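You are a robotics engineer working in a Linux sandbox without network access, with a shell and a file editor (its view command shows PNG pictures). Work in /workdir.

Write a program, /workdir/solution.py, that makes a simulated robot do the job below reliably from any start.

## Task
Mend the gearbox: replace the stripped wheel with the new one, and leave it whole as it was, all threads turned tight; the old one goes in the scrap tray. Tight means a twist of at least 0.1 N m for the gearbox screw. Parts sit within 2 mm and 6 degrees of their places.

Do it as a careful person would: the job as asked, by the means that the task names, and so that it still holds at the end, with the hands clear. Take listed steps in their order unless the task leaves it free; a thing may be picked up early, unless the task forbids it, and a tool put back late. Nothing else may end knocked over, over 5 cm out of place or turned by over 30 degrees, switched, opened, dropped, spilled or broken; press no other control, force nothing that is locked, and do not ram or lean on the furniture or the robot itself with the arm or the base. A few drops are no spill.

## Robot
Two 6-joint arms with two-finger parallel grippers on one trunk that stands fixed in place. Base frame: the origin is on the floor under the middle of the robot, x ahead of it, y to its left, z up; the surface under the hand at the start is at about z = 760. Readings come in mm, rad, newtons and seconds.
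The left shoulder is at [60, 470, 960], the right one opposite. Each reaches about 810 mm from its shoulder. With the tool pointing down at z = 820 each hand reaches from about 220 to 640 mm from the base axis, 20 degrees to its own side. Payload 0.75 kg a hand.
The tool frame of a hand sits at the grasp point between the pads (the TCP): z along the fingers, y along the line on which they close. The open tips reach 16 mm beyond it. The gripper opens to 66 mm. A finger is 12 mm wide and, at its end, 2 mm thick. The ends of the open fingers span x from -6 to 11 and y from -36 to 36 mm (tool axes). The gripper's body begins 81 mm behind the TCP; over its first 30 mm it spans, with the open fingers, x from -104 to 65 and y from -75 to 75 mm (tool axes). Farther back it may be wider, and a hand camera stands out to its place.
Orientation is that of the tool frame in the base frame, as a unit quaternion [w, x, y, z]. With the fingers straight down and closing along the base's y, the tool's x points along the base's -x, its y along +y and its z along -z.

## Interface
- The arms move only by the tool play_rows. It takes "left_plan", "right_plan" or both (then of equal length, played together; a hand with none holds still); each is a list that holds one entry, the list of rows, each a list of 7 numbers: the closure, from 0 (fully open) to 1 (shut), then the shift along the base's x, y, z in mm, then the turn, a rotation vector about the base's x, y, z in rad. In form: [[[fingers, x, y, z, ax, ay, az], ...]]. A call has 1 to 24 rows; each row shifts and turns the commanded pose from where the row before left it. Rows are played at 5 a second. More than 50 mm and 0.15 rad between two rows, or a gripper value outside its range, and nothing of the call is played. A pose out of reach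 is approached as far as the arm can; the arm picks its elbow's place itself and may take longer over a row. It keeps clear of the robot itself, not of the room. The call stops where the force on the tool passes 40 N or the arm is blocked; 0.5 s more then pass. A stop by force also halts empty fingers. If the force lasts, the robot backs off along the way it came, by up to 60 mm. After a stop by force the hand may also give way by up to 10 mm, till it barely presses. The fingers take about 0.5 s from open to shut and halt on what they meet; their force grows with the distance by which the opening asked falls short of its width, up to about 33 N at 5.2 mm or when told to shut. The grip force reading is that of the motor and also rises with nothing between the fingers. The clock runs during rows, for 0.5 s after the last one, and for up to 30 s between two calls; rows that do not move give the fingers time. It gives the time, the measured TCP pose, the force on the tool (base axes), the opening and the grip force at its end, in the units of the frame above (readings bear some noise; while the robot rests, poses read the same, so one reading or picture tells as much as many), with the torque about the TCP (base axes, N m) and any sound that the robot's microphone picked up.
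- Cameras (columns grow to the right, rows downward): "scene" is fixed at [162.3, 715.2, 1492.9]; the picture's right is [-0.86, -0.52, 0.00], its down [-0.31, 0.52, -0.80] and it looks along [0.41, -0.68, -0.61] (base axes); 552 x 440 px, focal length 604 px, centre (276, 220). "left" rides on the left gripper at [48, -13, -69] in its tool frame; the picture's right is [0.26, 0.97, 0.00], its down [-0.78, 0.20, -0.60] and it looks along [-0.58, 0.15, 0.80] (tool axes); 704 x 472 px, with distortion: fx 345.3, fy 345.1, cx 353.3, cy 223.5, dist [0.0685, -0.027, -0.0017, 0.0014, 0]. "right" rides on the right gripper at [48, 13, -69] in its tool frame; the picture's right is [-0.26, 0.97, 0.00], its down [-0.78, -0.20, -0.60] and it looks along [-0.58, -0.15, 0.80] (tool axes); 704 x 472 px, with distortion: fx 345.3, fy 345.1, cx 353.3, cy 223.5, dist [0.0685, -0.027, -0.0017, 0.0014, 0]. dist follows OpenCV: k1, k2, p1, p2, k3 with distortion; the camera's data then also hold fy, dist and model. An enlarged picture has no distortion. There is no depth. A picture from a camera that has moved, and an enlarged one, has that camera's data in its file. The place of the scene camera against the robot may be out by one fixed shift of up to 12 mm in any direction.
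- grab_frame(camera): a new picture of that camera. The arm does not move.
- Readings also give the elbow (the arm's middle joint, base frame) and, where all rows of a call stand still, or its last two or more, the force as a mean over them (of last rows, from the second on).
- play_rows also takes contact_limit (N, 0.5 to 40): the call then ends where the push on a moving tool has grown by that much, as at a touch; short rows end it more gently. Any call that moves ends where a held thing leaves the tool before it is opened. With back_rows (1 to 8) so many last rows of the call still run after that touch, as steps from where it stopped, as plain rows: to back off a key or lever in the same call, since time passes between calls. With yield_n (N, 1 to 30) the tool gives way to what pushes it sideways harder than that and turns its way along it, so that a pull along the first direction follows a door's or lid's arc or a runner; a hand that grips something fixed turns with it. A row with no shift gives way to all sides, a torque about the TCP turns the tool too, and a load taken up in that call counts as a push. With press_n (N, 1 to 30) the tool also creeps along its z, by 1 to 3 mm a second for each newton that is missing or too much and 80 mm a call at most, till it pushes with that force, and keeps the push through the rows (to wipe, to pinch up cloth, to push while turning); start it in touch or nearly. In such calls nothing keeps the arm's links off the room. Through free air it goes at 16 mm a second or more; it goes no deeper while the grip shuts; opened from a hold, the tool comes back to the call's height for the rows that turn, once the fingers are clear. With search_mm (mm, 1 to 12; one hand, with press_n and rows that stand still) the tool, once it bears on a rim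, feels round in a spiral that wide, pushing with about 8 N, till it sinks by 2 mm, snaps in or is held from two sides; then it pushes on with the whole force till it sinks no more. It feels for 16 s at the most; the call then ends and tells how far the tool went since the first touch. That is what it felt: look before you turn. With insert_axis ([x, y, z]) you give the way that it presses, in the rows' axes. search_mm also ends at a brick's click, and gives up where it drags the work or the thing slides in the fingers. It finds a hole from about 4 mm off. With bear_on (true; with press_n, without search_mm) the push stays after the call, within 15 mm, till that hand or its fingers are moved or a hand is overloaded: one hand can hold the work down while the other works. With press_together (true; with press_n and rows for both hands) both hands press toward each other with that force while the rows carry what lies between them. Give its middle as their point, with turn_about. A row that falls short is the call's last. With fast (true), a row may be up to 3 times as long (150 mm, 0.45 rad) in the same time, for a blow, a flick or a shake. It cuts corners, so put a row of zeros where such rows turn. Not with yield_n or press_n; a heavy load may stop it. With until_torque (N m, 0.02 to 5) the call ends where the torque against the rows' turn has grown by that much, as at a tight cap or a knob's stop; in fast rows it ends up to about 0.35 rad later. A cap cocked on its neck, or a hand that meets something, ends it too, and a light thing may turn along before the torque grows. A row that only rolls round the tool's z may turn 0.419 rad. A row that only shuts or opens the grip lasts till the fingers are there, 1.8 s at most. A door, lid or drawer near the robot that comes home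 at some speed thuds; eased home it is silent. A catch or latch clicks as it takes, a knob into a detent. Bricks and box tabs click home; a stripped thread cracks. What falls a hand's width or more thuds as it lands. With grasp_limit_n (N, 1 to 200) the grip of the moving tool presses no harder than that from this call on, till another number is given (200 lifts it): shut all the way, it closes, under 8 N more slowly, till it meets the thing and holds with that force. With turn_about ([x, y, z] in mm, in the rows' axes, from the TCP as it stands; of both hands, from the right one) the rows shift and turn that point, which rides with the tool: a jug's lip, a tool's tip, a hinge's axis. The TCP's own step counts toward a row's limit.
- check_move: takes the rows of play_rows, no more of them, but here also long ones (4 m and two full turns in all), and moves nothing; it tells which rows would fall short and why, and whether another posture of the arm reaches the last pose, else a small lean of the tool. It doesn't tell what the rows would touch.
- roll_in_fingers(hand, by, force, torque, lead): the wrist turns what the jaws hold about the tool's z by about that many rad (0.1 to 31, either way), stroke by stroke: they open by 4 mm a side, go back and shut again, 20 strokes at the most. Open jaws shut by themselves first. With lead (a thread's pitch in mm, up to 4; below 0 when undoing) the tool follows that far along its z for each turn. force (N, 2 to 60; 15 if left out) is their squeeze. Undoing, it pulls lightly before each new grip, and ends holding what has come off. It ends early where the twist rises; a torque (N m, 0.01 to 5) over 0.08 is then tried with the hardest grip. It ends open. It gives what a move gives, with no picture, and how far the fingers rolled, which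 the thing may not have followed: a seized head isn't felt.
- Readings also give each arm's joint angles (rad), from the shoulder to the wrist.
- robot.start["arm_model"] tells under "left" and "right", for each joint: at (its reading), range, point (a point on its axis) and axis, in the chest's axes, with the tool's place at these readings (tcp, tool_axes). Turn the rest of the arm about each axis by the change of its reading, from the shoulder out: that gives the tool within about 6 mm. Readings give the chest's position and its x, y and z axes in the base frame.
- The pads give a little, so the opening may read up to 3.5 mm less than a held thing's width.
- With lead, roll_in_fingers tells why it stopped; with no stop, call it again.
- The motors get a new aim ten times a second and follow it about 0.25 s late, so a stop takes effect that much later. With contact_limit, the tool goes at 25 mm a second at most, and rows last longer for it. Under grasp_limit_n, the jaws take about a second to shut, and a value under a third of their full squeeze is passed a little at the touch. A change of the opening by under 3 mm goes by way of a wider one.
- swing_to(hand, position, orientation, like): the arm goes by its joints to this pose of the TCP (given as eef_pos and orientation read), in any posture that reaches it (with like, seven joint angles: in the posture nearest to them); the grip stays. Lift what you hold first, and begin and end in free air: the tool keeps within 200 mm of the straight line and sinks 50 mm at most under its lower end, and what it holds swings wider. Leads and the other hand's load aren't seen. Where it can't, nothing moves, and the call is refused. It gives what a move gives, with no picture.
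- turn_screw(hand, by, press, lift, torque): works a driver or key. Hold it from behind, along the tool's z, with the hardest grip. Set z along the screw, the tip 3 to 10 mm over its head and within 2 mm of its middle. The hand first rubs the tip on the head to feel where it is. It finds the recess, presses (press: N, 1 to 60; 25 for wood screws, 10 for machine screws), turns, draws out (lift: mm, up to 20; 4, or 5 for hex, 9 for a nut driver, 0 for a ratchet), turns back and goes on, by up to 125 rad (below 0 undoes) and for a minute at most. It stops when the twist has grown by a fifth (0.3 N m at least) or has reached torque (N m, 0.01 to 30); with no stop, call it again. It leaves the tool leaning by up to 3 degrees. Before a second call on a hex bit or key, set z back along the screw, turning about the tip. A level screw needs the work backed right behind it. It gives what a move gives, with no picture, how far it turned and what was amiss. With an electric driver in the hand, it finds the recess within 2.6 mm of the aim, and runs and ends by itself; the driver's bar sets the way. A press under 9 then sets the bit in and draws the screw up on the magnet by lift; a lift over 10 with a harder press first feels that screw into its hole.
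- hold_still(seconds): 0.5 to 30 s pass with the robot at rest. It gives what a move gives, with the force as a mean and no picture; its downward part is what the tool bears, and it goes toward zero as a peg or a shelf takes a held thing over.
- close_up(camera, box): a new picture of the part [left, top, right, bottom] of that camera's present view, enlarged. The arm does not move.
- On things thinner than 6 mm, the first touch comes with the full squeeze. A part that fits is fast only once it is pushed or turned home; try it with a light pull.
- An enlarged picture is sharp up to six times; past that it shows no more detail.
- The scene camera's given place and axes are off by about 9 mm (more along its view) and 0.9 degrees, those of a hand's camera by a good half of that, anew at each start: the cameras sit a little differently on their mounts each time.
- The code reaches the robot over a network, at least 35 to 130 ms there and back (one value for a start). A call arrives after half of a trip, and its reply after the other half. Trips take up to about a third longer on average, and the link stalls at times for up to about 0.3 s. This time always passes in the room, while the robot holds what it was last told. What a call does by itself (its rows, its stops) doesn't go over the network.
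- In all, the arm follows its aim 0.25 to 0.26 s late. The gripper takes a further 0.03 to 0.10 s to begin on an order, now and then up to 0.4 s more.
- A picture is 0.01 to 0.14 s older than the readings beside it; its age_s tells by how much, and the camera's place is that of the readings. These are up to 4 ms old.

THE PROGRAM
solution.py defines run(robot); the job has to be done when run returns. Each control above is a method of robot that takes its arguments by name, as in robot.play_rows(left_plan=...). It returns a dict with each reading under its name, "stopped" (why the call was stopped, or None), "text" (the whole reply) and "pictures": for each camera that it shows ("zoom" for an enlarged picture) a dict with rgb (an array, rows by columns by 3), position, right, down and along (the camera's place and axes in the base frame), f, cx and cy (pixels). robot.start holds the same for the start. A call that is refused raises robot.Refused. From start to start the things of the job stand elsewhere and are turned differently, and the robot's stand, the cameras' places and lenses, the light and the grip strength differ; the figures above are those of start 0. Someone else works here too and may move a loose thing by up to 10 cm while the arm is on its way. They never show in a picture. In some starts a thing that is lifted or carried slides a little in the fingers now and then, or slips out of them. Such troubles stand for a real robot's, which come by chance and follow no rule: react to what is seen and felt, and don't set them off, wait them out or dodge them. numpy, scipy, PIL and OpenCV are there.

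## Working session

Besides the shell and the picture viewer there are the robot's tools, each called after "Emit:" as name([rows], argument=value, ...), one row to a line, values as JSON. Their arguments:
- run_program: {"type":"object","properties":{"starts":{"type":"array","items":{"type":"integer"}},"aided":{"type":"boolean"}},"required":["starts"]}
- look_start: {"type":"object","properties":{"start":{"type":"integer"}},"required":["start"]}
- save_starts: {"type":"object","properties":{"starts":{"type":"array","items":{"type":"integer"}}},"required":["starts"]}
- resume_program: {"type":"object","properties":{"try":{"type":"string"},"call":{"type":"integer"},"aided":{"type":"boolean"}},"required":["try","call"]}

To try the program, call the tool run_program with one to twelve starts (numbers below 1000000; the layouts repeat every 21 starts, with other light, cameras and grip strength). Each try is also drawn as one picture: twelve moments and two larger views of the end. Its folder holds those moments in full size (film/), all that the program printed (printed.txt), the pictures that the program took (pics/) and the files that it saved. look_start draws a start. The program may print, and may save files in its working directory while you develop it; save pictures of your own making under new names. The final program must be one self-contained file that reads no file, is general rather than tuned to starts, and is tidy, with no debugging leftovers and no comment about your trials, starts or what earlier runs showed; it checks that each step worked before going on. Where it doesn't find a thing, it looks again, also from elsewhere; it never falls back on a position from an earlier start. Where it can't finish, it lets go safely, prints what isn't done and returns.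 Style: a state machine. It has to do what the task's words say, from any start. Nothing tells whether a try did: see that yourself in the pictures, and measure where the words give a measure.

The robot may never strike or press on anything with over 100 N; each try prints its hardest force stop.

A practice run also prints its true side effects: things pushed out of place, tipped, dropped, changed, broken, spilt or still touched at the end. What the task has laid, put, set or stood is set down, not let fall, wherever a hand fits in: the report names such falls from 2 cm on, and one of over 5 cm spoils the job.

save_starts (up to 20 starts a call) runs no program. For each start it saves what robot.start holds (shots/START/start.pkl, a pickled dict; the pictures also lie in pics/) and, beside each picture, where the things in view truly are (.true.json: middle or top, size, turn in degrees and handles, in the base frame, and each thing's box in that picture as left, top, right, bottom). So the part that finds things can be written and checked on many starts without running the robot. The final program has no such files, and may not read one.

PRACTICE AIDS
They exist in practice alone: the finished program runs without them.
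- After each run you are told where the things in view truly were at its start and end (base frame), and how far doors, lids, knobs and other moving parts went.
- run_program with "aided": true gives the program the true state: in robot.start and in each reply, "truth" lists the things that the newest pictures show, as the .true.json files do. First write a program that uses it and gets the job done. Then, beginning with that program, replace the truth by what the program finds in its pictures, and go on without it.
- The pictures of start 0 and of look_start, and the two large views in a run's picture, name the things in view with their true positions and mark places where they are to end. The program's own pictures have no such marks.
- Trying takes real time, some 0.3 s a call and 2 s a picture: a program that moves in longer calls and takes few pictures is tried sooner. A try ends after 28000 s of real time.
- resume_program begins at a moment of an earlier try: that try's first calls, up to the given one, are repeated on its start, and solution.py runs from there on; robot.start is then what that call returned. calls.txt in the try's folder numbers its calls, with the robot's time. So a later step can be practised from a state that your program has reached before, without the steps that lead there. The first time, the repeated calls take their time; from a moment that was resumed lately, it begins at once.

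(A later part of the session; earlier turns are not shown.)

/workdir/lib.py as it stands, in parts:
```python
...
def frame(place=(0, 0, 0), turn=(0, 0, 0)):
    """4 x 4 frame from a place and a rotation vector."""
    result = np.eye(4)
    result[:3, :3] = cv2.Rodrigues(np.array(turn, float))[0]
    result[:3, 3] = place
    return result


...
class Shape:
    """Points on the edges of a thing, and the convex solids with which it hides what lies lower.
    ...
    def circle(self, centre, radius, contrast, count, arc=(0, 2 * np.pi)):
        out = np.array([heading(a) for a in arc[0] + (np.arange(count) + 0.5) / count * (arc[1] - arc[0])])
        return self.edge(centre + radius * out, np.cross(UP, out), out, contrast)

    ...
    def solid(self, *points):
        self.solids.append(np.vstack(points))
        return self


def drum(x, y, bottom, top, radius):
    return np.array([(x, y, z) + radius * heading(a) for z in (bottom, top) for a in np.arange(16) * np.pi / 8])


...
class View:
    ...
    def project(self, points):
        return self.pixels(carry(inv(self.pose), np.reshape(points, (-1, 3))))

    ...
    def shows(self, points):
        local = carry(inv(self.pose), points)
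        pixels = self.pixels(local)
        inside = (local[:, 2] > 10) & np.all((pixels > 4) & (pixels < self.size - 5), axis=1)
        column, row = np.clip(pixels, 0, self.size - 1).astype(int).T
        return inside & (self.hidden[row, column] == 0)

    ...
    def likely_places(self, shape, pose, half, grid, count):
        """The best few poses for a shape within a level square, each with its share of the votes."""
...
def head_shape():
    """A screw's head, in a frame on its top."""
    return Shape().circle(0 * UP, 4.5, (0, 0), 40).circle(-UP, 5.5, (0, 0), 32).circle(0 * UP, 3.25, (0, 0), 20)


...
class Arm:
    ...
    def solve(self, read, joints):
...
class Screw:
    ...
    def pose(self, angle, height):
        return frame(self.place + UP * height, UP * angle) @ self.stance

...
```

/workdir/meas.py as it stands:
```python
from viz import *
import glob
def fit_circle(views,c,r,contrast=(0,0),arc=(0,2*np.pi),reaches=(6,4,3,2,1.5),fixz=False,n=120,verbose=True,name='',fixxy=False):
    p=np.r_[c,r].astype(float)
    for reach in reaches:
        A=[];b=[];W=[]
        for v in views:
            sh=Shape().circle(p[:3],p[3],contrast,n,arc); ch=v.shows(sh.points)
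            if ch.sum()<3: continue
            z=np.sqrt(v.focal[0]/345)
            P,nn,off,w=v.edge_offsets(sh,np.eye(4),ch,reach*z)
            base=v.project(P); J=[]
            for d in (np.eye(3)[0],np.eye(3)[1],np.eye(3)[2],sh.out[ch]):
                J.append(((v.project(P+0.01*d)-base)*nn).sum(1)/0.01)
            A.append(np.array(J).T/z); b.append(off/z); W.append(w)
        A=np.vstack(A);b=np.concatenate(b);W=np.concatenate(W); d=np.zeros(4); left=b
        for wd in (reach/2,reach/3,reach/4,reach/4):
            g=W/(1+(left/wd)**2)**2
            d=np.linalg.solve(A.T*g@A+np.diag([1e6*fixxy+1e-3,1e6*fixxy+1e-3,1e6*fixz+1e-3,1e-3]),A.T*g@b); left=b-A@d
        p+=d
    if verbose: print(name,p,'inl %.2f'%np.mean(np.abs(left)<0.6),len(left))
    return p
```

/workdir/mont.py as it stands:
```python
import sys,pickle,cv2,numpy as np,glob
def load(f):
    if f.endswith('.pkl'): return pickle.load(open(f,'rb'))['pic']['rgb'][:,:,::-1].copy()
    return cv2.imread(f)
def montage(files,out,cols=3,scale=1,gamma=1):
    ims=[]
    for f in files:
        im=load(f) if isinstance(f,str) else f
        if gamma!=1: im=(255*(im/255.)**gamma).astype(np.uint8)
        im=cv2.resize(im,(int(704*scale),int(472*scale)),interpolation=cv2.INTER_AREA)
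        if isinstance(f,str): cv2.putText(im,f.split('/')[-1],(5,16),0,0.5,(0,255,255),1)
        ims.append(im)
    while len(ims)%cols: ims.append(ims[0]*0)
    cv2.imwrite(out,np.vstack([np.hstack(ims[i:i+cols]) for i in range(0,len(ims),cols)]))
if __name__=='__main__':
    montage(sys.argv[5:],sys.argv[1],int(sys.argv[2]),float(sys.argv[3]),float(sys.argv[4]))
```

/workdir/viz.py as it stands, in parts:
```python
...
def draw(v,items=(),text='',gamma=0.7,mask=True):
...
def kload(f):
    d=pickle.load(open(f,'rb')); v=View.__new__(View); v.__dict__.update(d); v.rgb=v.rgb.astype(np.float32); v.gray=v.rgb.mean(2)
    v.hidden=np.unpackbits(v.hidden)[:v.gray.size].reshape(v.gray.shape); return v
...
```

```bash
cd /workdir; cut -c1-170 runs/035_start2/dev.txt | grep -v 'board .* True' | sed -n 1,110p
```

```text
[0 0] ===== LOCATE
[15 38]    fingers right True n128 s1.00 dev1.9 change (-0.0,-0.7,0.5) (0.2,0.5,-1.9) off (3.0,-2.2,5.6,12.1,52.3,-92.8)
[31 69]    fingers left True n128 s1.00 dev1.5 change (0.3,0.8,-1.6) (-0.2,-2.2,3.7) off (-8.4,-1.5,-1.5,-2.6,15.1,29.3)
[35 74]   spot new wheel 200 (-7.7,223.7,0.0 y0.2 t0.5) n94 s1.00 dev0.5 tint1.02 T(-8,224,0 y82 t0) 0.5s
[38 77]   spot new wheel 25 (-7.1,223.3,-0.6 y-0.1 t0.4) n111 s0.93 dev0.8 tint1.03 T(-8,224,0 y82 t0) 0.1s
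[42 83]   spot cover 25 (-0.2,0.4,34.0 y54.8 t0.3) n101 s0.69 dev0.3 tint0.96 T(0,0,34 y-125 t0) 1.5s
[42 83]   screw (31.5,45.3,0.0) right dist 616 lean 15 span (-0.5,0.7) (0.5,-0.5)
[42 83]   screw (-31.8,-44.6,0.0) right dist 507 lean 0 span (-2.9,2.9) (0.5,-0.5)
[42 83] ===== UNDO_SCREWS
[48 101]    head (1.1,-1.0,50.0)
[52 108]    head (-0.8,0.9,50.0)
[52 108]   rise 0.00 top 47.57 (32.2,45.7,0.0) T(32,45,47 y-90 t0) T(-31,-45,47 y-90 t0)
[56 114]    down x1 miss (-0.7,-0.7,-0.9) shift (0.0,0.0,-1.5) F [4.8, 4.7, 6.6] bend 0.83
[59 119]   stroke -0.45..0.70 True gap 9.3 9.1 grip 24.1 end (-0.5,-1.4,-1.5) F [-14.8, -13.4, 2.0] M -0.09
[63 127]    down x1 miss (0.2,1.0,-0.6) shift (-0.3,-0.2,-1.5) F [5.6, 7.9, 11.1] bend 0.85
[66 132]   stroke -0.45..0.70 True gap 9.0 9.0 grip 23.7 end (-1.0,0.3,-1.6) F [-14.7, -14.4, 0.9] M -0.14
[70 139]    down x1 miss (0.4,0.3,-0.8) shift (-0.2,0.1,-1.5) F [3.2, 4.4, 7.1] bend 0.84
[73 144]   stroke -0.45..0.70 True gap 9.2 9.3 grip 23.6 end (1.1,0.3,-1.7) F [-6.0, -5.6, 1.1] M -0.12
[77 151]    down x1 miss (0.4,-1.3,-0.9) shift (-0.0,0.2,-1.5) F [0.0, -0.9, 7.1] bend 0.83
[80 156]   stroke -0.45..0.70 True gap 9.7 9.7 grip 25.0 end (0.6,-1.7,-1.8) F [-13.1, -11.9, 1.4] M -0.12
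[84 164]    down x1 miss (0.7,-0.3,-0.9) shift (0.1,-0.2,-1.5) F [-7.6, -10.2, 5.2] bend 0.84
[87 169]   stroke -0.45..0.70 True gap 9.6 9.6 grip 24.4 end (0.9,-0.6,-1.6) F [-12.2, -11.3, 0.1] M -0.1
[91 177]    down x1 miss (-1.0,0.1,-0.7) shift (0.4,-0.4,-1.5) F [6.0, 6.2, 9.2] bend 0.84
[94 182]   stroke -0.45..0.70 True gap 9.6 9.6 grip 24.6 end (0.8,-1.4,-1.7) F [-13.6, -11.5, 1.0] M -0.08
[98 189]    down x1 miss (0.3,-0.2,-0.6) shift (0.0,-0.3,-1.5) F [5.3, 4.4, 10.1] bend 0.84
[101 194]   stroke -0.45..0.70 True gap 9.8 9.8 grip 23.9 end (1.2,-0.4,-1.6) F [-13.0, -12.9, 0.0] M -0.08
[105 202]    down x1 miss (0.0,0.4,-0.7) shift (0.1,-0.4,-1.5) F [5.8, 6.6, 9.7] bend 0.84
[108 207]   stroke -0.45..0.70 True gap 9.7 9.8 grip 24.0 end (1.2,-0.5,-1.7) F [-13.2, -11.9, 0.3] M -0.08
[112 214]    down x1 miss (0.3,-0.9,-0.7) shift (0.1,-0.3,-1.5) F [6.7, 6.2, 10.1] bend 0.83
[115 219]   stroke -0.45..0.70 True gap 10.0 10.0 grip 24.0 end (1.3,-1.0,-2.1) F [-12.8, -12.0, 0.5] M -0.15
[119 227]    down x1 miss (-0.4,0.1,-0.5) shift (0.2,-0.6,-1.5) F [5.3, 5.2, 9.3] bend 0.83
[122 232]   stroke -0.45..0.70 True gap 9.7 9.7 grip 24.4 end (0.5,-1.7,-1.9) F [-13.1, -13.0, 1.6] M -0.09
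[126 239]    down x1 miss (1.1,0.4,-0.8) shift (0.1,-0.5,-1.5) F [-0.7, -2.0, 7.4] bend 0.85
[129 244]   stroke -0.45..0.70 True gap 9.8 9.8 grip 24.9 end (0.1,-0.1,-1.6) F [-14.7, -13.0, 2.1] M -0.11
[133 251]    down x1 miss (0.9,0.6,-1.0) shift (0.5,-0.4,-1.5) F [4.7, 2.9, 8.4] bend 0.85
[136 256]   stroke -0.45..0.70 True gap 9.8 9.8 grip 24.1 end (0.8,1.1,-2.3) F [-12.7, -11.7, -0.1] M -0.11
[140 263]    down x1 miss (-0.5,-0.1,-0.6) shift (0.8,-0.2,-1.5) F [7.0, 6.5, 9.8] bend 0.83
[143 268]   stroke -0.45..0.70 True gap 9.7 9.6 grip 23.8 end (1.3,-0.7,-1.7) F [-11.2, -9.1, 0.1] M -0.17
[147 276]    down x1 miss (0.5,-0.0,-0.7) shift (0.6,-0.2,-1.5) F [3.4, 2.0, 7.8] bend 0.84
[150 281]   stroke -0.45..0.70 True gap 9.6 9.6 grip 24.1 end (1.4,-0.2,-1.6) F [-13.2, -12.3, 1.2] M -0.1
[154 288]    down x1 miss (-0.2,-0.1,-0.9) shift (0.8,-0.2,-1.5) F [1.1, 0.0, 6.8] bend 0.84
[157 294]   stroke -0.45..0.70 True gap 9.7 9.7 grip 24.0 end (0.9,-0.5,-1.7) F [-13.7, -11.5, -0.2] M -0.15
[161 301]    down x1 miss (-0.0,-0.9,-0.7) shift (0.7,-0.3,-1.5) F [6.3, 7.2, 10.7] bend 0.83
[164 306]   stroke -0.45..0.70 True gap 9.8 9.8 grip 24.1 end (0.0,-2.3,-1.7) F [-13.9, -12.7, 0.9] M -0.15
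[168 313]    down x1 miss (-1.4,-0.8,-0.6) shift (0.7,-0.6,-1.5) F [3.9, 4.6, 9.7] bend 0.83
[171 319]   stroke -0.45..0.70 True gap 9.6 9.6 grip 23.8 end (1.2,-2.5,-1.7) F [-13.7, -13.1, 0.9] M -0.14
[175 326]    down x1 miss (0.1,0.8,-1.1) shift (0.2,-0.8,-1.5) F [-2.8, -4.7, 5.8] bend 0.83
[178 331]   stroke -0.45..0.70 True gap 9.8 9.8 grip 24.3 end (1.6,-0.1,-1.8) F [-12.0, -11.3, 0.0] M -0.1
[182 339]    down x1 miss (0.8,0.8,-1.1) shift (0.2,-0.6,-1.5) F [0.4, -0.5, 6.1] bend 0.84
[185 344]   stroke -0.45..0.70 True gap 9.7 9.7 grip 24.3 end (0.9,-0.3,-1.7) F [-10.4, -9.5, 1.7] M -0.13
[189 351]    down x1 miss (0.4,-0.0,-1.0) shift (0.5,-0.3,-1.5) F [0.3, 0.8, 5.9] bend 0.83
[192 356]   stroke -0.45..0.70 True gap 9.7 9.7 grip 23.8 end (1.6,-1.0,-1.6) F [-14.2, -11.7, 0.9] M -0.12
[196 364]    down x1 miss (-1.0,-0.6,-0.9) shift (0.7,-0.3,-1.5) F [2.0, 1.8, 8.5] bend 0.83
[199 369]   stroke -0.45..0.70 True gap 9.8 9.8 grip 24.0 end (1.4,-2.7,-1.8) F [-13.9, -12.0, 0.8] M -0.12
[203 376]    down x1 miss (0.5,0.3,-0.8) shift (0.3,-0.5,-1.5) F [7.6, 7.3, 9.1] bend 0.85
[206 381]   stroke -0.45..0.70 True gap 10.0 10.0 grip 24.3 end (0.8,-2.1,-1.5) F [-15.1, -12.2, 1.4] M -0.09
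[210 389]    down x1 miss (0.5,0.0,-0.8) shift (0.5,-0.4,-1.5) F [4.1, 4.3, 8.0] bend 0.84
[213 394]   stroke -0.45..0.70 True gap 9.7 9.8 grip 24.2 end (1.6,-1.0,-1.5) F [-12.3, -11.3, 0.4] M -0.11
[217 401]    down x1 miss (0.8,-0.4,-0.6) shift (0.7,-0.4,-1.5) F [5.5, 6.5, 9.9] bend 0.84
[220 406]   stroke -0.45..0.70 True gap 9.9 9.9 grip 24.0 end (1.8,-0.7,-2.1) F [-12.7, -11.8, 0.0] M -0.14
[224 413]    down x1 miss (-1.1,0.7,-1.2) shift (1.0,-0.5,-1.5) F [2.7, 1.8, 5.8] bend 0.83
[227 418]   stroke -0.45..0.70 True gap 9.7 9.8 grip 24.2 end (1.6,-1.6,-1.8) F [-11.9, -10.3, -0.3] M -0.08
[231 426]    down x1 miss (-0.5,-0.5,-1.1) shift (0.6,-0.3,-1.5) F [1.8, 1.3, 6.6] bend 0.82
[234 430]   stroke -0.45..0.70 True gap 9.6 9.6 grip 23.8 end (1.1,-2.7,-1.7) F [-11.8, -11.1, 1.8] M -0.18
[238 438]    down x1 miss (-1.2,0.3,-1.0) shift (0.4,-0.4,-1.5) F [-2.1, -3.3, 6.2] bend 0.83
[241 443]   stroke -0.45..0.70 True gap 9.8 9.8 grip 23.7 end (0.6,-2.1,-1.8) F [-14.1, -13.3, 2.4] M -0.12
[246 452]    down x2 miss (-0.3,0.0,-0.6) shift (1.3,-1.0,-2.0) F [4.3, 4.0, 7.8] bend 0.83
[249 457]   stroke -0.45..0.70 True gap 9.8 9.8 grip 23.9 end (0.4,-2.3,-1.7) F [-13.4, -12.8, 1.2] M -0.13
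[253 465]    down x1 miss (0.2,0.3,-0.6) shift (1.2,-1.0,-2.0) F [6.8, 6.8, 8.6] bend 0.84
[256 470]   stroke -0.45..0.70 True gap 9.7 9.7 grip 23.6 end (0.7,0.3,-1.7) F [-13.1, -12.0, 0.0] M -0.13
[261 480]    down x2 miss (0.9,1.4,-0.8) shift (0.1,-0.6,-2.5) F [5.7, 5.8, 11.6] bend 0.84
[264 485]   stroke -0.45..0.70 True gap 9.9 9.9 grip 24.1 end (0.8,0.4,-2.0) F [-13.0, -11.9, 0.4] M -0.16
[268 492]    down x1 miss (-4.5,-0.0,-9.4) shift () F [4.0, 3.6, 14.6] bend 0.83
[268 492] undo the screws: the right hand does not get down to its place
[270 494] ===== UNDO_SCREWS
[273 499]    head (-1.9,2.2,50.0)
[277 506]    head (0.0,-0.5,50.0)
[277 506]   rise 5.28 top 52.85 (30.6,46.0,0.0) T(30,45,53 y48 t0) T(-32,-45,47 y-90 t0)
[281 512]    down x1 miss (-0.5,-0.7,-0.6) shift (0.4,-0.1,-2.5) F [4.1, 4.0, 10.3] bend 0.84
[284 518]   stroke -0.45..0.70 True gap 9.6 9.5 grip 23.7 end (-2.0,-2.2,-2.0) F [-14.6, -13.0, 1.4] M -0.16
[288 525]    down x1 miss (0.6,0.2,-0.8) shift (0.2,-0.3,-2.5) F [3.6, 3.6, 7.4] bend 0.85
[291 531]   stroke -0.45..0.70 True gap 9.7 9.7 grip 24.2 end (-0.1,0.0,-1.9) F [-13.6, -13.1, 2.5] M -0.09
[295 538]    down x1 miss (-5.4,1.0,-10.0) shift () F [5.0, 3.7, 13.2] bend 0.84
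[295 538] undo the screws: the right hand does not get down to its place
[297 540] ===== UNDO_SCREWS
[300 545]    head (-0.3,2.5,50.0)
[304 552]    head (1.5,-0.6,50.0)
[304 552]   rise 5.60 top 53.17 (30.6,46.2,0.0) T(30,45,53 y149 t0) T(-33,-45,47 y-90 t0)
[308 558]    down x1 miss (-0.3,0.8,-0.6) shift (0.4,-0.3,-2.5) F [-2.8, -4.6, 8.1] bend 0.85
[311 563]   stroke -0.45..0.70 True gap 9.7 9.7 grip 23.8 end (-0.7,-0.7,-1.6) F [-10.1, -10.4, 1.5] M -0.13
[315 571]    down x1 miss (0.2,-0.6,-0.9) shift (0.3,0.0,-2.5) F [5.4, 6.4, 10.6] bend 0.83
[318 576]   stroke -0.45..0.70 True gap 9.6 9.6 grip 23.7 end (-0.6,-1.4,-1.7) F [-6.3, -5.5, 2.9] M -0.07
[322 584]    down x1 miss (-5.0,1.0,-10.4) shift () F [5.4, 3.7, 15.4] bend 0.83
[322 584] undo the screws: the right hand does not get down to its place
[324 585] ===== UNDO_SCREWS
[327 590]    head (-0.8,2.7,50.0)
[331 597]    head (1.6,-1.0,50.0)
[331 597]   rise 6.06 top 53.62 (30.2,46.2,0.0) T(30,45,53 y-110 t0) T(-33,-45,47 y-89 t0)
[336 606]    down x2 miss (-1.4,-0.1,-0.9) shift (1.6,-1.0,-3.1) F [0.9, 1.3, 5.7] bend 0.84
[339 611]   stroke -0.45..0.70 True gap 9.8 9.8 grip 23.9 end (1.7,-1.9,-1.7) F [-11.5, -10.4, 0.7] M -0.12
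[343 618]    down x1 miss (-0.0,-0.3,-1.0) shift (1.1,-1.0,-3.1) F [3.5, 2.9, 7.7] bend 0.83
[346 623]   stroke -0.45..0.70 True gap 9.7 9.7 grip 24.0 end (-0.1,-1.0,-1.7) F [-13.6, -13.0, 1.1] M -0.08
[350 630]    down x1 miss (-0.5,0.2,-1.0) shift (1.1,-1.2,-3.1) F [3.0, 1.9, 6.2] bend 0.86
[353 636]   stroke -0.45..0.70 True gap 9.7 9.7 grip 24.1 end (-0.7,-2.4,-1.4) F [-15.0, -13.2, 0.5] M -0.1
[357 644]    down x1 miss (-3.4,1.8,-9.9) shift () F [3.2, 2.9, 14.8] bend 0.84
[357 644] undo the screws: the right hand does not get down to its place
[359 646] ===== UNDO_SCREWS
[362 650]    head (-0.4,2.9,50.0)
[366 658]    head (1.5,-0.8,50.0)
[366 658]   rise 6.00 top 53.56 (30.0,46.4,0.0) T(29,45,53 y52 t0) T(-33,-45,47 y-89 t0)
```

```bash
cd /workdir; for s in 0 2 16; do ls -l --time-style=full-iso runs/035_start$s/first.pkl runs/035_start$s/states.pkl runs/035_start$s/film.png | awk '{print $7,$5,$9}'; done; cut -c1-170 runs/035_start2/dev.txt | grep -v 'board .* True' | sed -n '111,$p'; python3 mont.py v/m.png 3 0.6 1 runs/035_start0/v0042_spot.jpg runs/035_start2/v0042_spot.jpg runs/035_start16/v0042_spot.jpg runs/035_start16/v0247_spot.jpg runs/035_start16/v0259_hold.jpg runs/035_start16/v0294_spot.jpg runs/035_start2/v0048_head.jpg runs/035_start2/v0366_head.jpg runs/035_start16/v0238_hold.jpg
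```

```text
00:00:00.000000000 1187418 runs/035_start0/film.png
20:05:17.101775873 1994899 runs/035_start0/first.pkl
20:09:21.540234526 1039110 runs/035_start0/states.pkl
00:00:00.000000000 1180229 runs/035_start2/film.png
20:05:15.929775832 1994899 runs/035_start2/first.pkl
20:37:46.732811497 2910094 runs/035_start2/states.pkl
00:00:00.000000000 1162729 runs/035_start16/film.png
20:05:17.773775896 1994899 runs/035_start16/first.pkl
20:25:04.511096224 2699941 runs/035_start16/states.pkl
[370 664]    down x1 miss (-1.4,-0.6,-1.2) shift (0.9,-1.1,-3.1) F [-3.5, -5.1, 6.0] bend 0.83
[373 669]   stroke -0.45..0.70 True gap 9.9 9.9 grip 24.1 end (-0.0,-1.7,-1.7) F [-14.4, -12.7, 0.9] M -0.13
[377 676]    down x1 miss (1.2,0.8,-1.0) shift (0.4,-1.3,-3.1) F [3.0, 2.1, 5.8] bend 0.86
[380 682]   stroke -0.45..0.70 True gap 9.9 9.8 grip 23.7 end (0.2,0.5,-1.6) F [-13.5, -11.8, 0.5] M -0.1
[384 689]    down x1 miss (0.2,0.7,-0.9) shift (0.9,-1.0,-3.1) F [-3.3, -4.6, 5.5] bend 0.84
[387 694]   stroke -0.45..0.70 True gap 9.8 9.8 grip 23.7 end (0.2,-0.9,-1.8) F [-12.7, -12.6, 0.5] M -0.12
[391 702]    down x1 miss (-0.4,-0.2,-0.9) shift (0.9,-0.8,-3.1) F [-1.2, -1.1, 5.8] bend 0.84
[394 707]   stroke -0.45..0.70 True gap 9.4 9.4 grip 23.8 end (0.5,-1.6,-1.7) F [-12.4, -12.3, 1.1] M -0.11
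[398 714]    down x1 miss (-1.2,0.2,-1.1) shift (0.8,-0.8,-3.1) F [0.5, -0.8, 5.7] bend 0.83
[401 720]   stroke -0.45..0.70 True gap 9.7 9.7 grip 23.6 end (0.4,-2.2,-1.7) F [-12.3, -11.8, 1.2] M -0.06
[405 727]    down x1 miss (0.5,-0.3,-0.5) shift (0.4,-0.8,-3.1) F [5.9, 8.4, 9.5] bend 0.85
[408 732]   stroke -0.45..0.70 True gap 9.8 9.8 grip 24.3 end (-0.4,-2.1,-1.8) F [-13.7, -13.1, 1.1] M -0.08
[412 739]    down x1 miss (-1.2,1.1,-0.8) shift (0.6,-0.9,-3.1) F [3.2, 2.2, 6.3] bend 0.88
[415 744]   stroke -0.30..0.35 True gap 9.6 9.6 grip 23.8 end (-0.9,-3.6,-9.6) F [-12.1, -12.6, 0.7] M -0.07
[420 751]    head (-1.2,0.9,50.0)
[424 758]    head (0.1,-1.5,50.0)
[424 758]   rise 0.00 top 47.37 (-32.3,-44.8,0.0) T(29,46,53 y33 t0) T(-33,-45,47 y-89 t0)
[429 770]    down x1 miss (-0.8,-1.7,-1.2) shift (0.0,0.0,-1.5) F [1.4, 0.5, 2.0] bend 1.34
[433 778]   stroke -2.90..2.90 True gap 9.1 9.1 grip 23.6 end (-2.4,-2.8,-3.1) F [6.3, 5.5, 3.3] M -0.13
[439 792]    down x2 miss (-0.6,0.2,-0.7) shift (-0.7,-2.1,-1.8) F [1.1, 0.2, 3.8] bend 1.35
[443 803]   stroke -2.90..2.90 True gap 9.6 9.9 grip 24.0 end (-0.5,-2.1,-2.5) F [3.7, 3.5, -4.6] M -0.1
[448 814]    down x1 miss (-0.1,-0.3,-1.4) shift (-0.9,-2.1,-1.8) F [1.6, 0.5, 4.1] bend 1.35
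[452 825]   stroke -2.90..2.90 True gap 9.7 9.7 grip 23.9 end (0.6,-0.4,-2.5) F [4.2, 4.2, -3.5] M -0.1
[457 836]    down x1 miss (-1.2,-0.4,-0.7) shift (-1.0,-2.2,-1.8) F [2.5, 0.9, 2.7] bend 1.35
[461 844]   stroke -2.90..2.90 True gap 9.8 9.7 grip 23.9 end (-1.4,-2.8,-2.3) F [3.8, 5.3, 2.1] M -0.08
[466 855]    down x1 miss (0.8,0.3,-0.7) shift (-1.4,-2.3,-1.8) F [0.4, -1.4, 2.5] bend 1.35
[471 869]   stroke -2.90..2.90 True gap 9.7 9.7 grip 24.1 end (-0.5,-2.1,-3.3) F [4.9, 4.7, -4.4] M -0.12
[476 880]    down x1 miss (-0.1,-0.6,-1.0) shift (-1.1,-2.2,-1.8) F [1.1, 0.5, 2.9] bend 1.35
[480 890]   stroke -2.90..2.90 True gap 9.8 9.8 grip 23.8 end (-1.4,-3.0,-4.1) F [8.2, 8.0, -2.6] M -0.08
[485 902]    down x1 miss (-0.6,-0.5,-1.2) shift (-1.1,-2.4,-1.8) F [1.4, 0.5, 2.5] bend 1.34
[488 908]   stroke -2.40..1.75 True gap 9.8 9.9 grip 24.5 end (-1.2,-1.3,-2.0) F [5.1, 7.3, 2.6] M -0.16
[493 916]    head (1.4,-0.6,50.0)
[497 923]    head (-0.5,2.0,50.0)
[497 923]   rise 5.52 top 52.89 (-32.0,-44.2,0.0) T(30,46,53 y33 t0) T(-32,-44,53 y-36 t0)
[502 935]    down x1 miss (-0.5,0.8,-0.3) shift (-1.3,-2.6,-1.8) F [1.3, 0.1, 6.0] bend 1.34
[507 949]   stroke -2.90..2.90 True gap 9.9 9.9 grip 24.0 end (-2.0,-2.7,-5.1) F [7.7, 7.1, 3.0] M -0.08
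[512 960]    down x2 miss (-3.4,-0.9,-10.5) shift () F [3.1, 0.5, 14.4] bend 1.31
[512 960] undo the screws: the right hand does not get down to its place
[514 962] Not done: undo the screws; take off the cover; take off the thrust ring; put the stripped wheel in the scrap tray; fit the new wheel; fit the thrust ring; fit t
[517 967] END t 967 cpu 37
```

View /workdir/v/m.png

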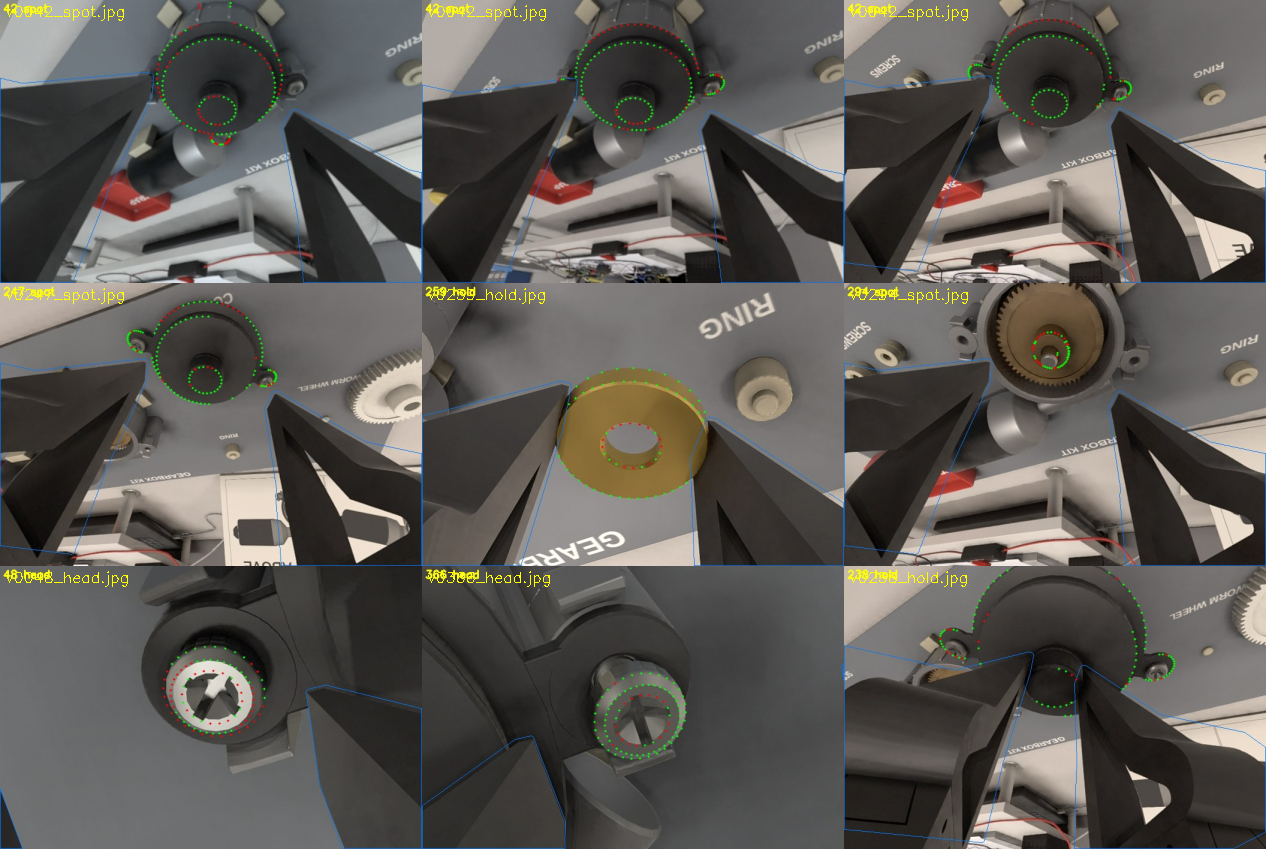

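```bash
cd /workdir; cat > m10.py <<'E'
from meas import *
L=lambda *p:[(f[5:],kload(f)) for q in p for f in sorted(glob.glob('runs/'+q))]
V=L('035_start2/k*head*','035_start16/k*head*')
models={'old':head_shape(),
 'b':head_shape().circle(-4.3*UP,5.5,(0,0),32),
 'c':Shape().circle(0*UP,4.5,(0,0),64).circle(-UP,5.5,(0,0),24).circle(-4.3*UP,5.5,(0,0),24).circle(0*UP,3.25,(0,0),24)}
ims=[]
for (n,a),(m,b) in zip(V[::2],V[1::2]):
    out=[]
    for name,sh in models.items():
        A=[];t=0;P=[];vs=[]
        for v in (a,b):
            s,p=v.likely_places(sh,frame(v.point),5,0.15,1)[0]; p=p[:3,3]; P.append(p); vs.append(s)
            r=p-v.pose[:3,3]; A.append(np.eye(3)-np.outer(r,r)/(r@r)); t=t+A[-1]@p
        top=np.linalg.solve(sum(A),t); out.append(f'{name} {top} v{min(vs):.2f} e{norm(A[0]@(top-P[0])):.2f}')
    sh=Shape().circle(0*UP,4.5,(0,0),64).circle(-UP,5.5,(0,0),48).circle(-4.3*UP,5.5,(0,0),48).solid(drum(0,0,-4.3,-1,5.2))
    f=Fit([a,b],sh,frame(top),[.5,.5,1,.03,.03,.01],reaches=(3,2),starts=4)
    print(n,*out,'fit',f.pose[:3,3],'%.2f'%f.share)
    for v in (a,b):
        u=v.project(top)[0].astype(int); im=draw(v,[(sh,f.pose)],mask=False); im=cv2.copyMakeBorder(im,150,150,150,150,0)[u[1]+30:u[1]+270,u[0]+30:u[0]+270]; ims.append(im)
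while len(ims)%6: ims.append(ims[0]*0)
cv2.imwrite('v/m.png',np.vstack([np.hstack(ims[i:i+6]) for i in range(0,len(ims),6)]))
# colours
def chroma(v,pts):
    l=np.log(v.rgb+5); c=np.dstack([l[...,0]-l[...,1],l[...,1]-l[...,2]]); x,y=v.project(pts[v.shows(pts)]).round().astype(int).T
    return np.median(c[y,x],axis=0)-np.median(c[::4,::4].reshape(-1,2),axis=0), np.median(v.gray[y,x])/np.median(v.gray)
for pat,pts in (('035_start16/k0251*',drum(-2.3,.7,47,47,10.5)),('035_start16/k0251*',drum(-2.3,.7,28,28,24)),('035_start16/k0294*',drum(14.7,-10.4,6,6,10.5)),('034_start0/k0195*',drum(-.4,-.3,47,47,10.5)),('034_start0/k0195*',drum(-.4,-.3,28,28,24)),('034_start0/k0207*',drum(-44,241,5,5,10.5)),('034_start0/k0214_old*',drum(-.4,-.3,28,28,21)),('034_start0/k0235*',drum(94,-271,18,18,21)),('034_start0/k0235*',drum(94,-271,12,12,47)),('034_start0/k0278*',drum(-.4,-.3,28,28,21)),('034_start0/k0239_e*',drum(-.4,-.3,14,14,8.5)),('034_start0/k0239_e*',drum(-.4,-.3,4,4,25)),('035_start16/k0038*',drum(46,285,14,14,21)),('035_start16/k0247*',drum(-33,130,18,18,27)),('035_start16/k0251*',drum(105,120,12,12,7))):
    n,v=L(pat)[0]; print(n,chroma(v,pts))
E
python3 m10.py
```

```text
035_start2/k0048_head.pkl old [32.15 45.73 47.57] v0.73 e0.05 b [32.15 45.73 47.57] v0.69 e0.05 c [32.31 45.73 47.57] v0.69 e0.05 fit [32.24 45.79 47.35] 0.74
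035_start2/k0273_head.pkl old [30.61 45.97 52.85] v0.73 e0.07 b [30.66 45.96 52.93] v0.62 e0.01 c [30.61 45.97 52.85] v0.66 e0.07 fit [30.75 45.94 52.94] 0.68
035_start2/k0300_head.pkl old [30.58 46.21 53.17] v0.75 e0.22 b [30.56 46.11 53.27] v0.65 e0.27 c [30.47 46.1  53.35] v0.70 e0.21 fit [30.53 46.11 53.39] 0.68
035_start2/k0327_head.pkl old [30.17 46.16 53.62] v0.59 e0.17 b [30.11 46.07 53.65] v0.48 e0.26 c [30.11 46.07 53.65] v0.59 e0.26 fit [30.21 46.08 53.59] 0.62
035_start2/k0362_head.pkl old [30.01 46.38 53.56] v0.72 e0.29 b [29.91 46.37 53.64] v0.61 e0.24 c [29.91 46.37 53.64] v0.66 e0.24 fit [30.15 46.8  53.33] 0.57
035_start2/k0420_head.pkl old [-32.25 -44.82  47.37] v0.65 e0.20 b [-32.25 -44.82  47.37] v0.63 e0.20 c [-32.18 -44.73  47.35] v0.60 e0.31 fit [-32.1  -44.76  47.45] 0.61
035_start2/k0493_head.pkl old [-31.95 -44.2   52.89] v0.59 e0.08 b [-32.03 -44.2   52.98] v0.59 e0.02 c [-31.95 -44.2   52.89] v0.55 e0.08 fit [-31.93 -44.27  53.01] 0.70
035_start16/k0046_head.pkl old [31.83 45.16 46.89] v0.68 e0.00 b [31.83 45.16 46.89] v0.66 e0.00 c [31.89 45.09 47.1 ] v0.61 e0.04 fit [31.8  45.04 47.29] 0.67
035_start16/k0119_head.pkl old [32.01 45.67 52.43] v0.61 e0.07 b [32.01 45.67 52.43] v0.55 e0.07 c [32.   45.6  52.56] v0.53 e0.10 fit [32.01 45.65 52.39] 0.65
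035_start16/k0142_head.pkl old [-30.82 -44.39  46.81] v0.58 e0.14 b [-30.81 -44.32  46.68] v0.58 e0.09 c [-30.91 -44.31  47.02] v0.55 e0.12 fit [-30.89 -44.41  46.71] 0.63
035_start16/k0205_head.pkl old [-30.98 -45.3   52.54] v0.67 e0.06 b [-30.98 -45.3   52.54] v0.62 e0.06 c [-30.98 -45.3   52.54] v0.60 e0.06 fit [-31.06 -45.45  52.46] 0.65
035_start16/k0251_spot.pkl (array([0.21, 0.84], dtype=float32), np.float32(0.99171275))
035_start16/k0251_spot.pkl (array([0.22, 0.43], dtype=float32), np.float32(0.8370166))
035_start16/k0294_spot.pkl (array([0.22, 0.39], dtype=float32), np.float32(0.6560694))
034_start0/k0195_ring.pkl (array([0.22, 0.81], dtype=float32), np.float32(1.1473684))
034_start0/k0195_ring.pkl (array([0.22, 0.38], dtype=float32), np.float32(1.0157895))
034_start0/k0207_ring.pkl (array([0.23, 0.82], dtype=float32), np.float32(0.9931817))
034_start0/k0214_old.pkl (array([0.21, 0.34], dtype=float32), np.float32(0.93121696))
034_start0/k0235_tray.pkl (array([0.19, 0.31], dtype=float32), np.float32(1.5769231))
034_start0/k0235_tray.pkl (array([0.94, 0.02], dtype=float32), np.float32(1.0069929))
034_start0/k0278_newin.pkl (array([0.02, 0.05], dtype=float32), np.float32(2.022959))
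034_start0/k0239_empty.pkl (array([0.07, 0.43], dtype=float32), np.float32(0.9726776))
034_start0/k0239_empty.pkl (array([0.01, 0.01], dtype=float32), np.float32(0.8852459))
035_start16/k0038_spot.pkl (array([-0.  ,  0.03], dtype=float32), np.float32(1.7455829))
035_start16/k0247_spot.pkl (array([ 0.  , -0.02], dtype=float32), np.float32(0.42718446))
035_start16/k0251_spot.pkl (array([0.03, 0.16], dtype=float32), np.float32(2.1906075))
```

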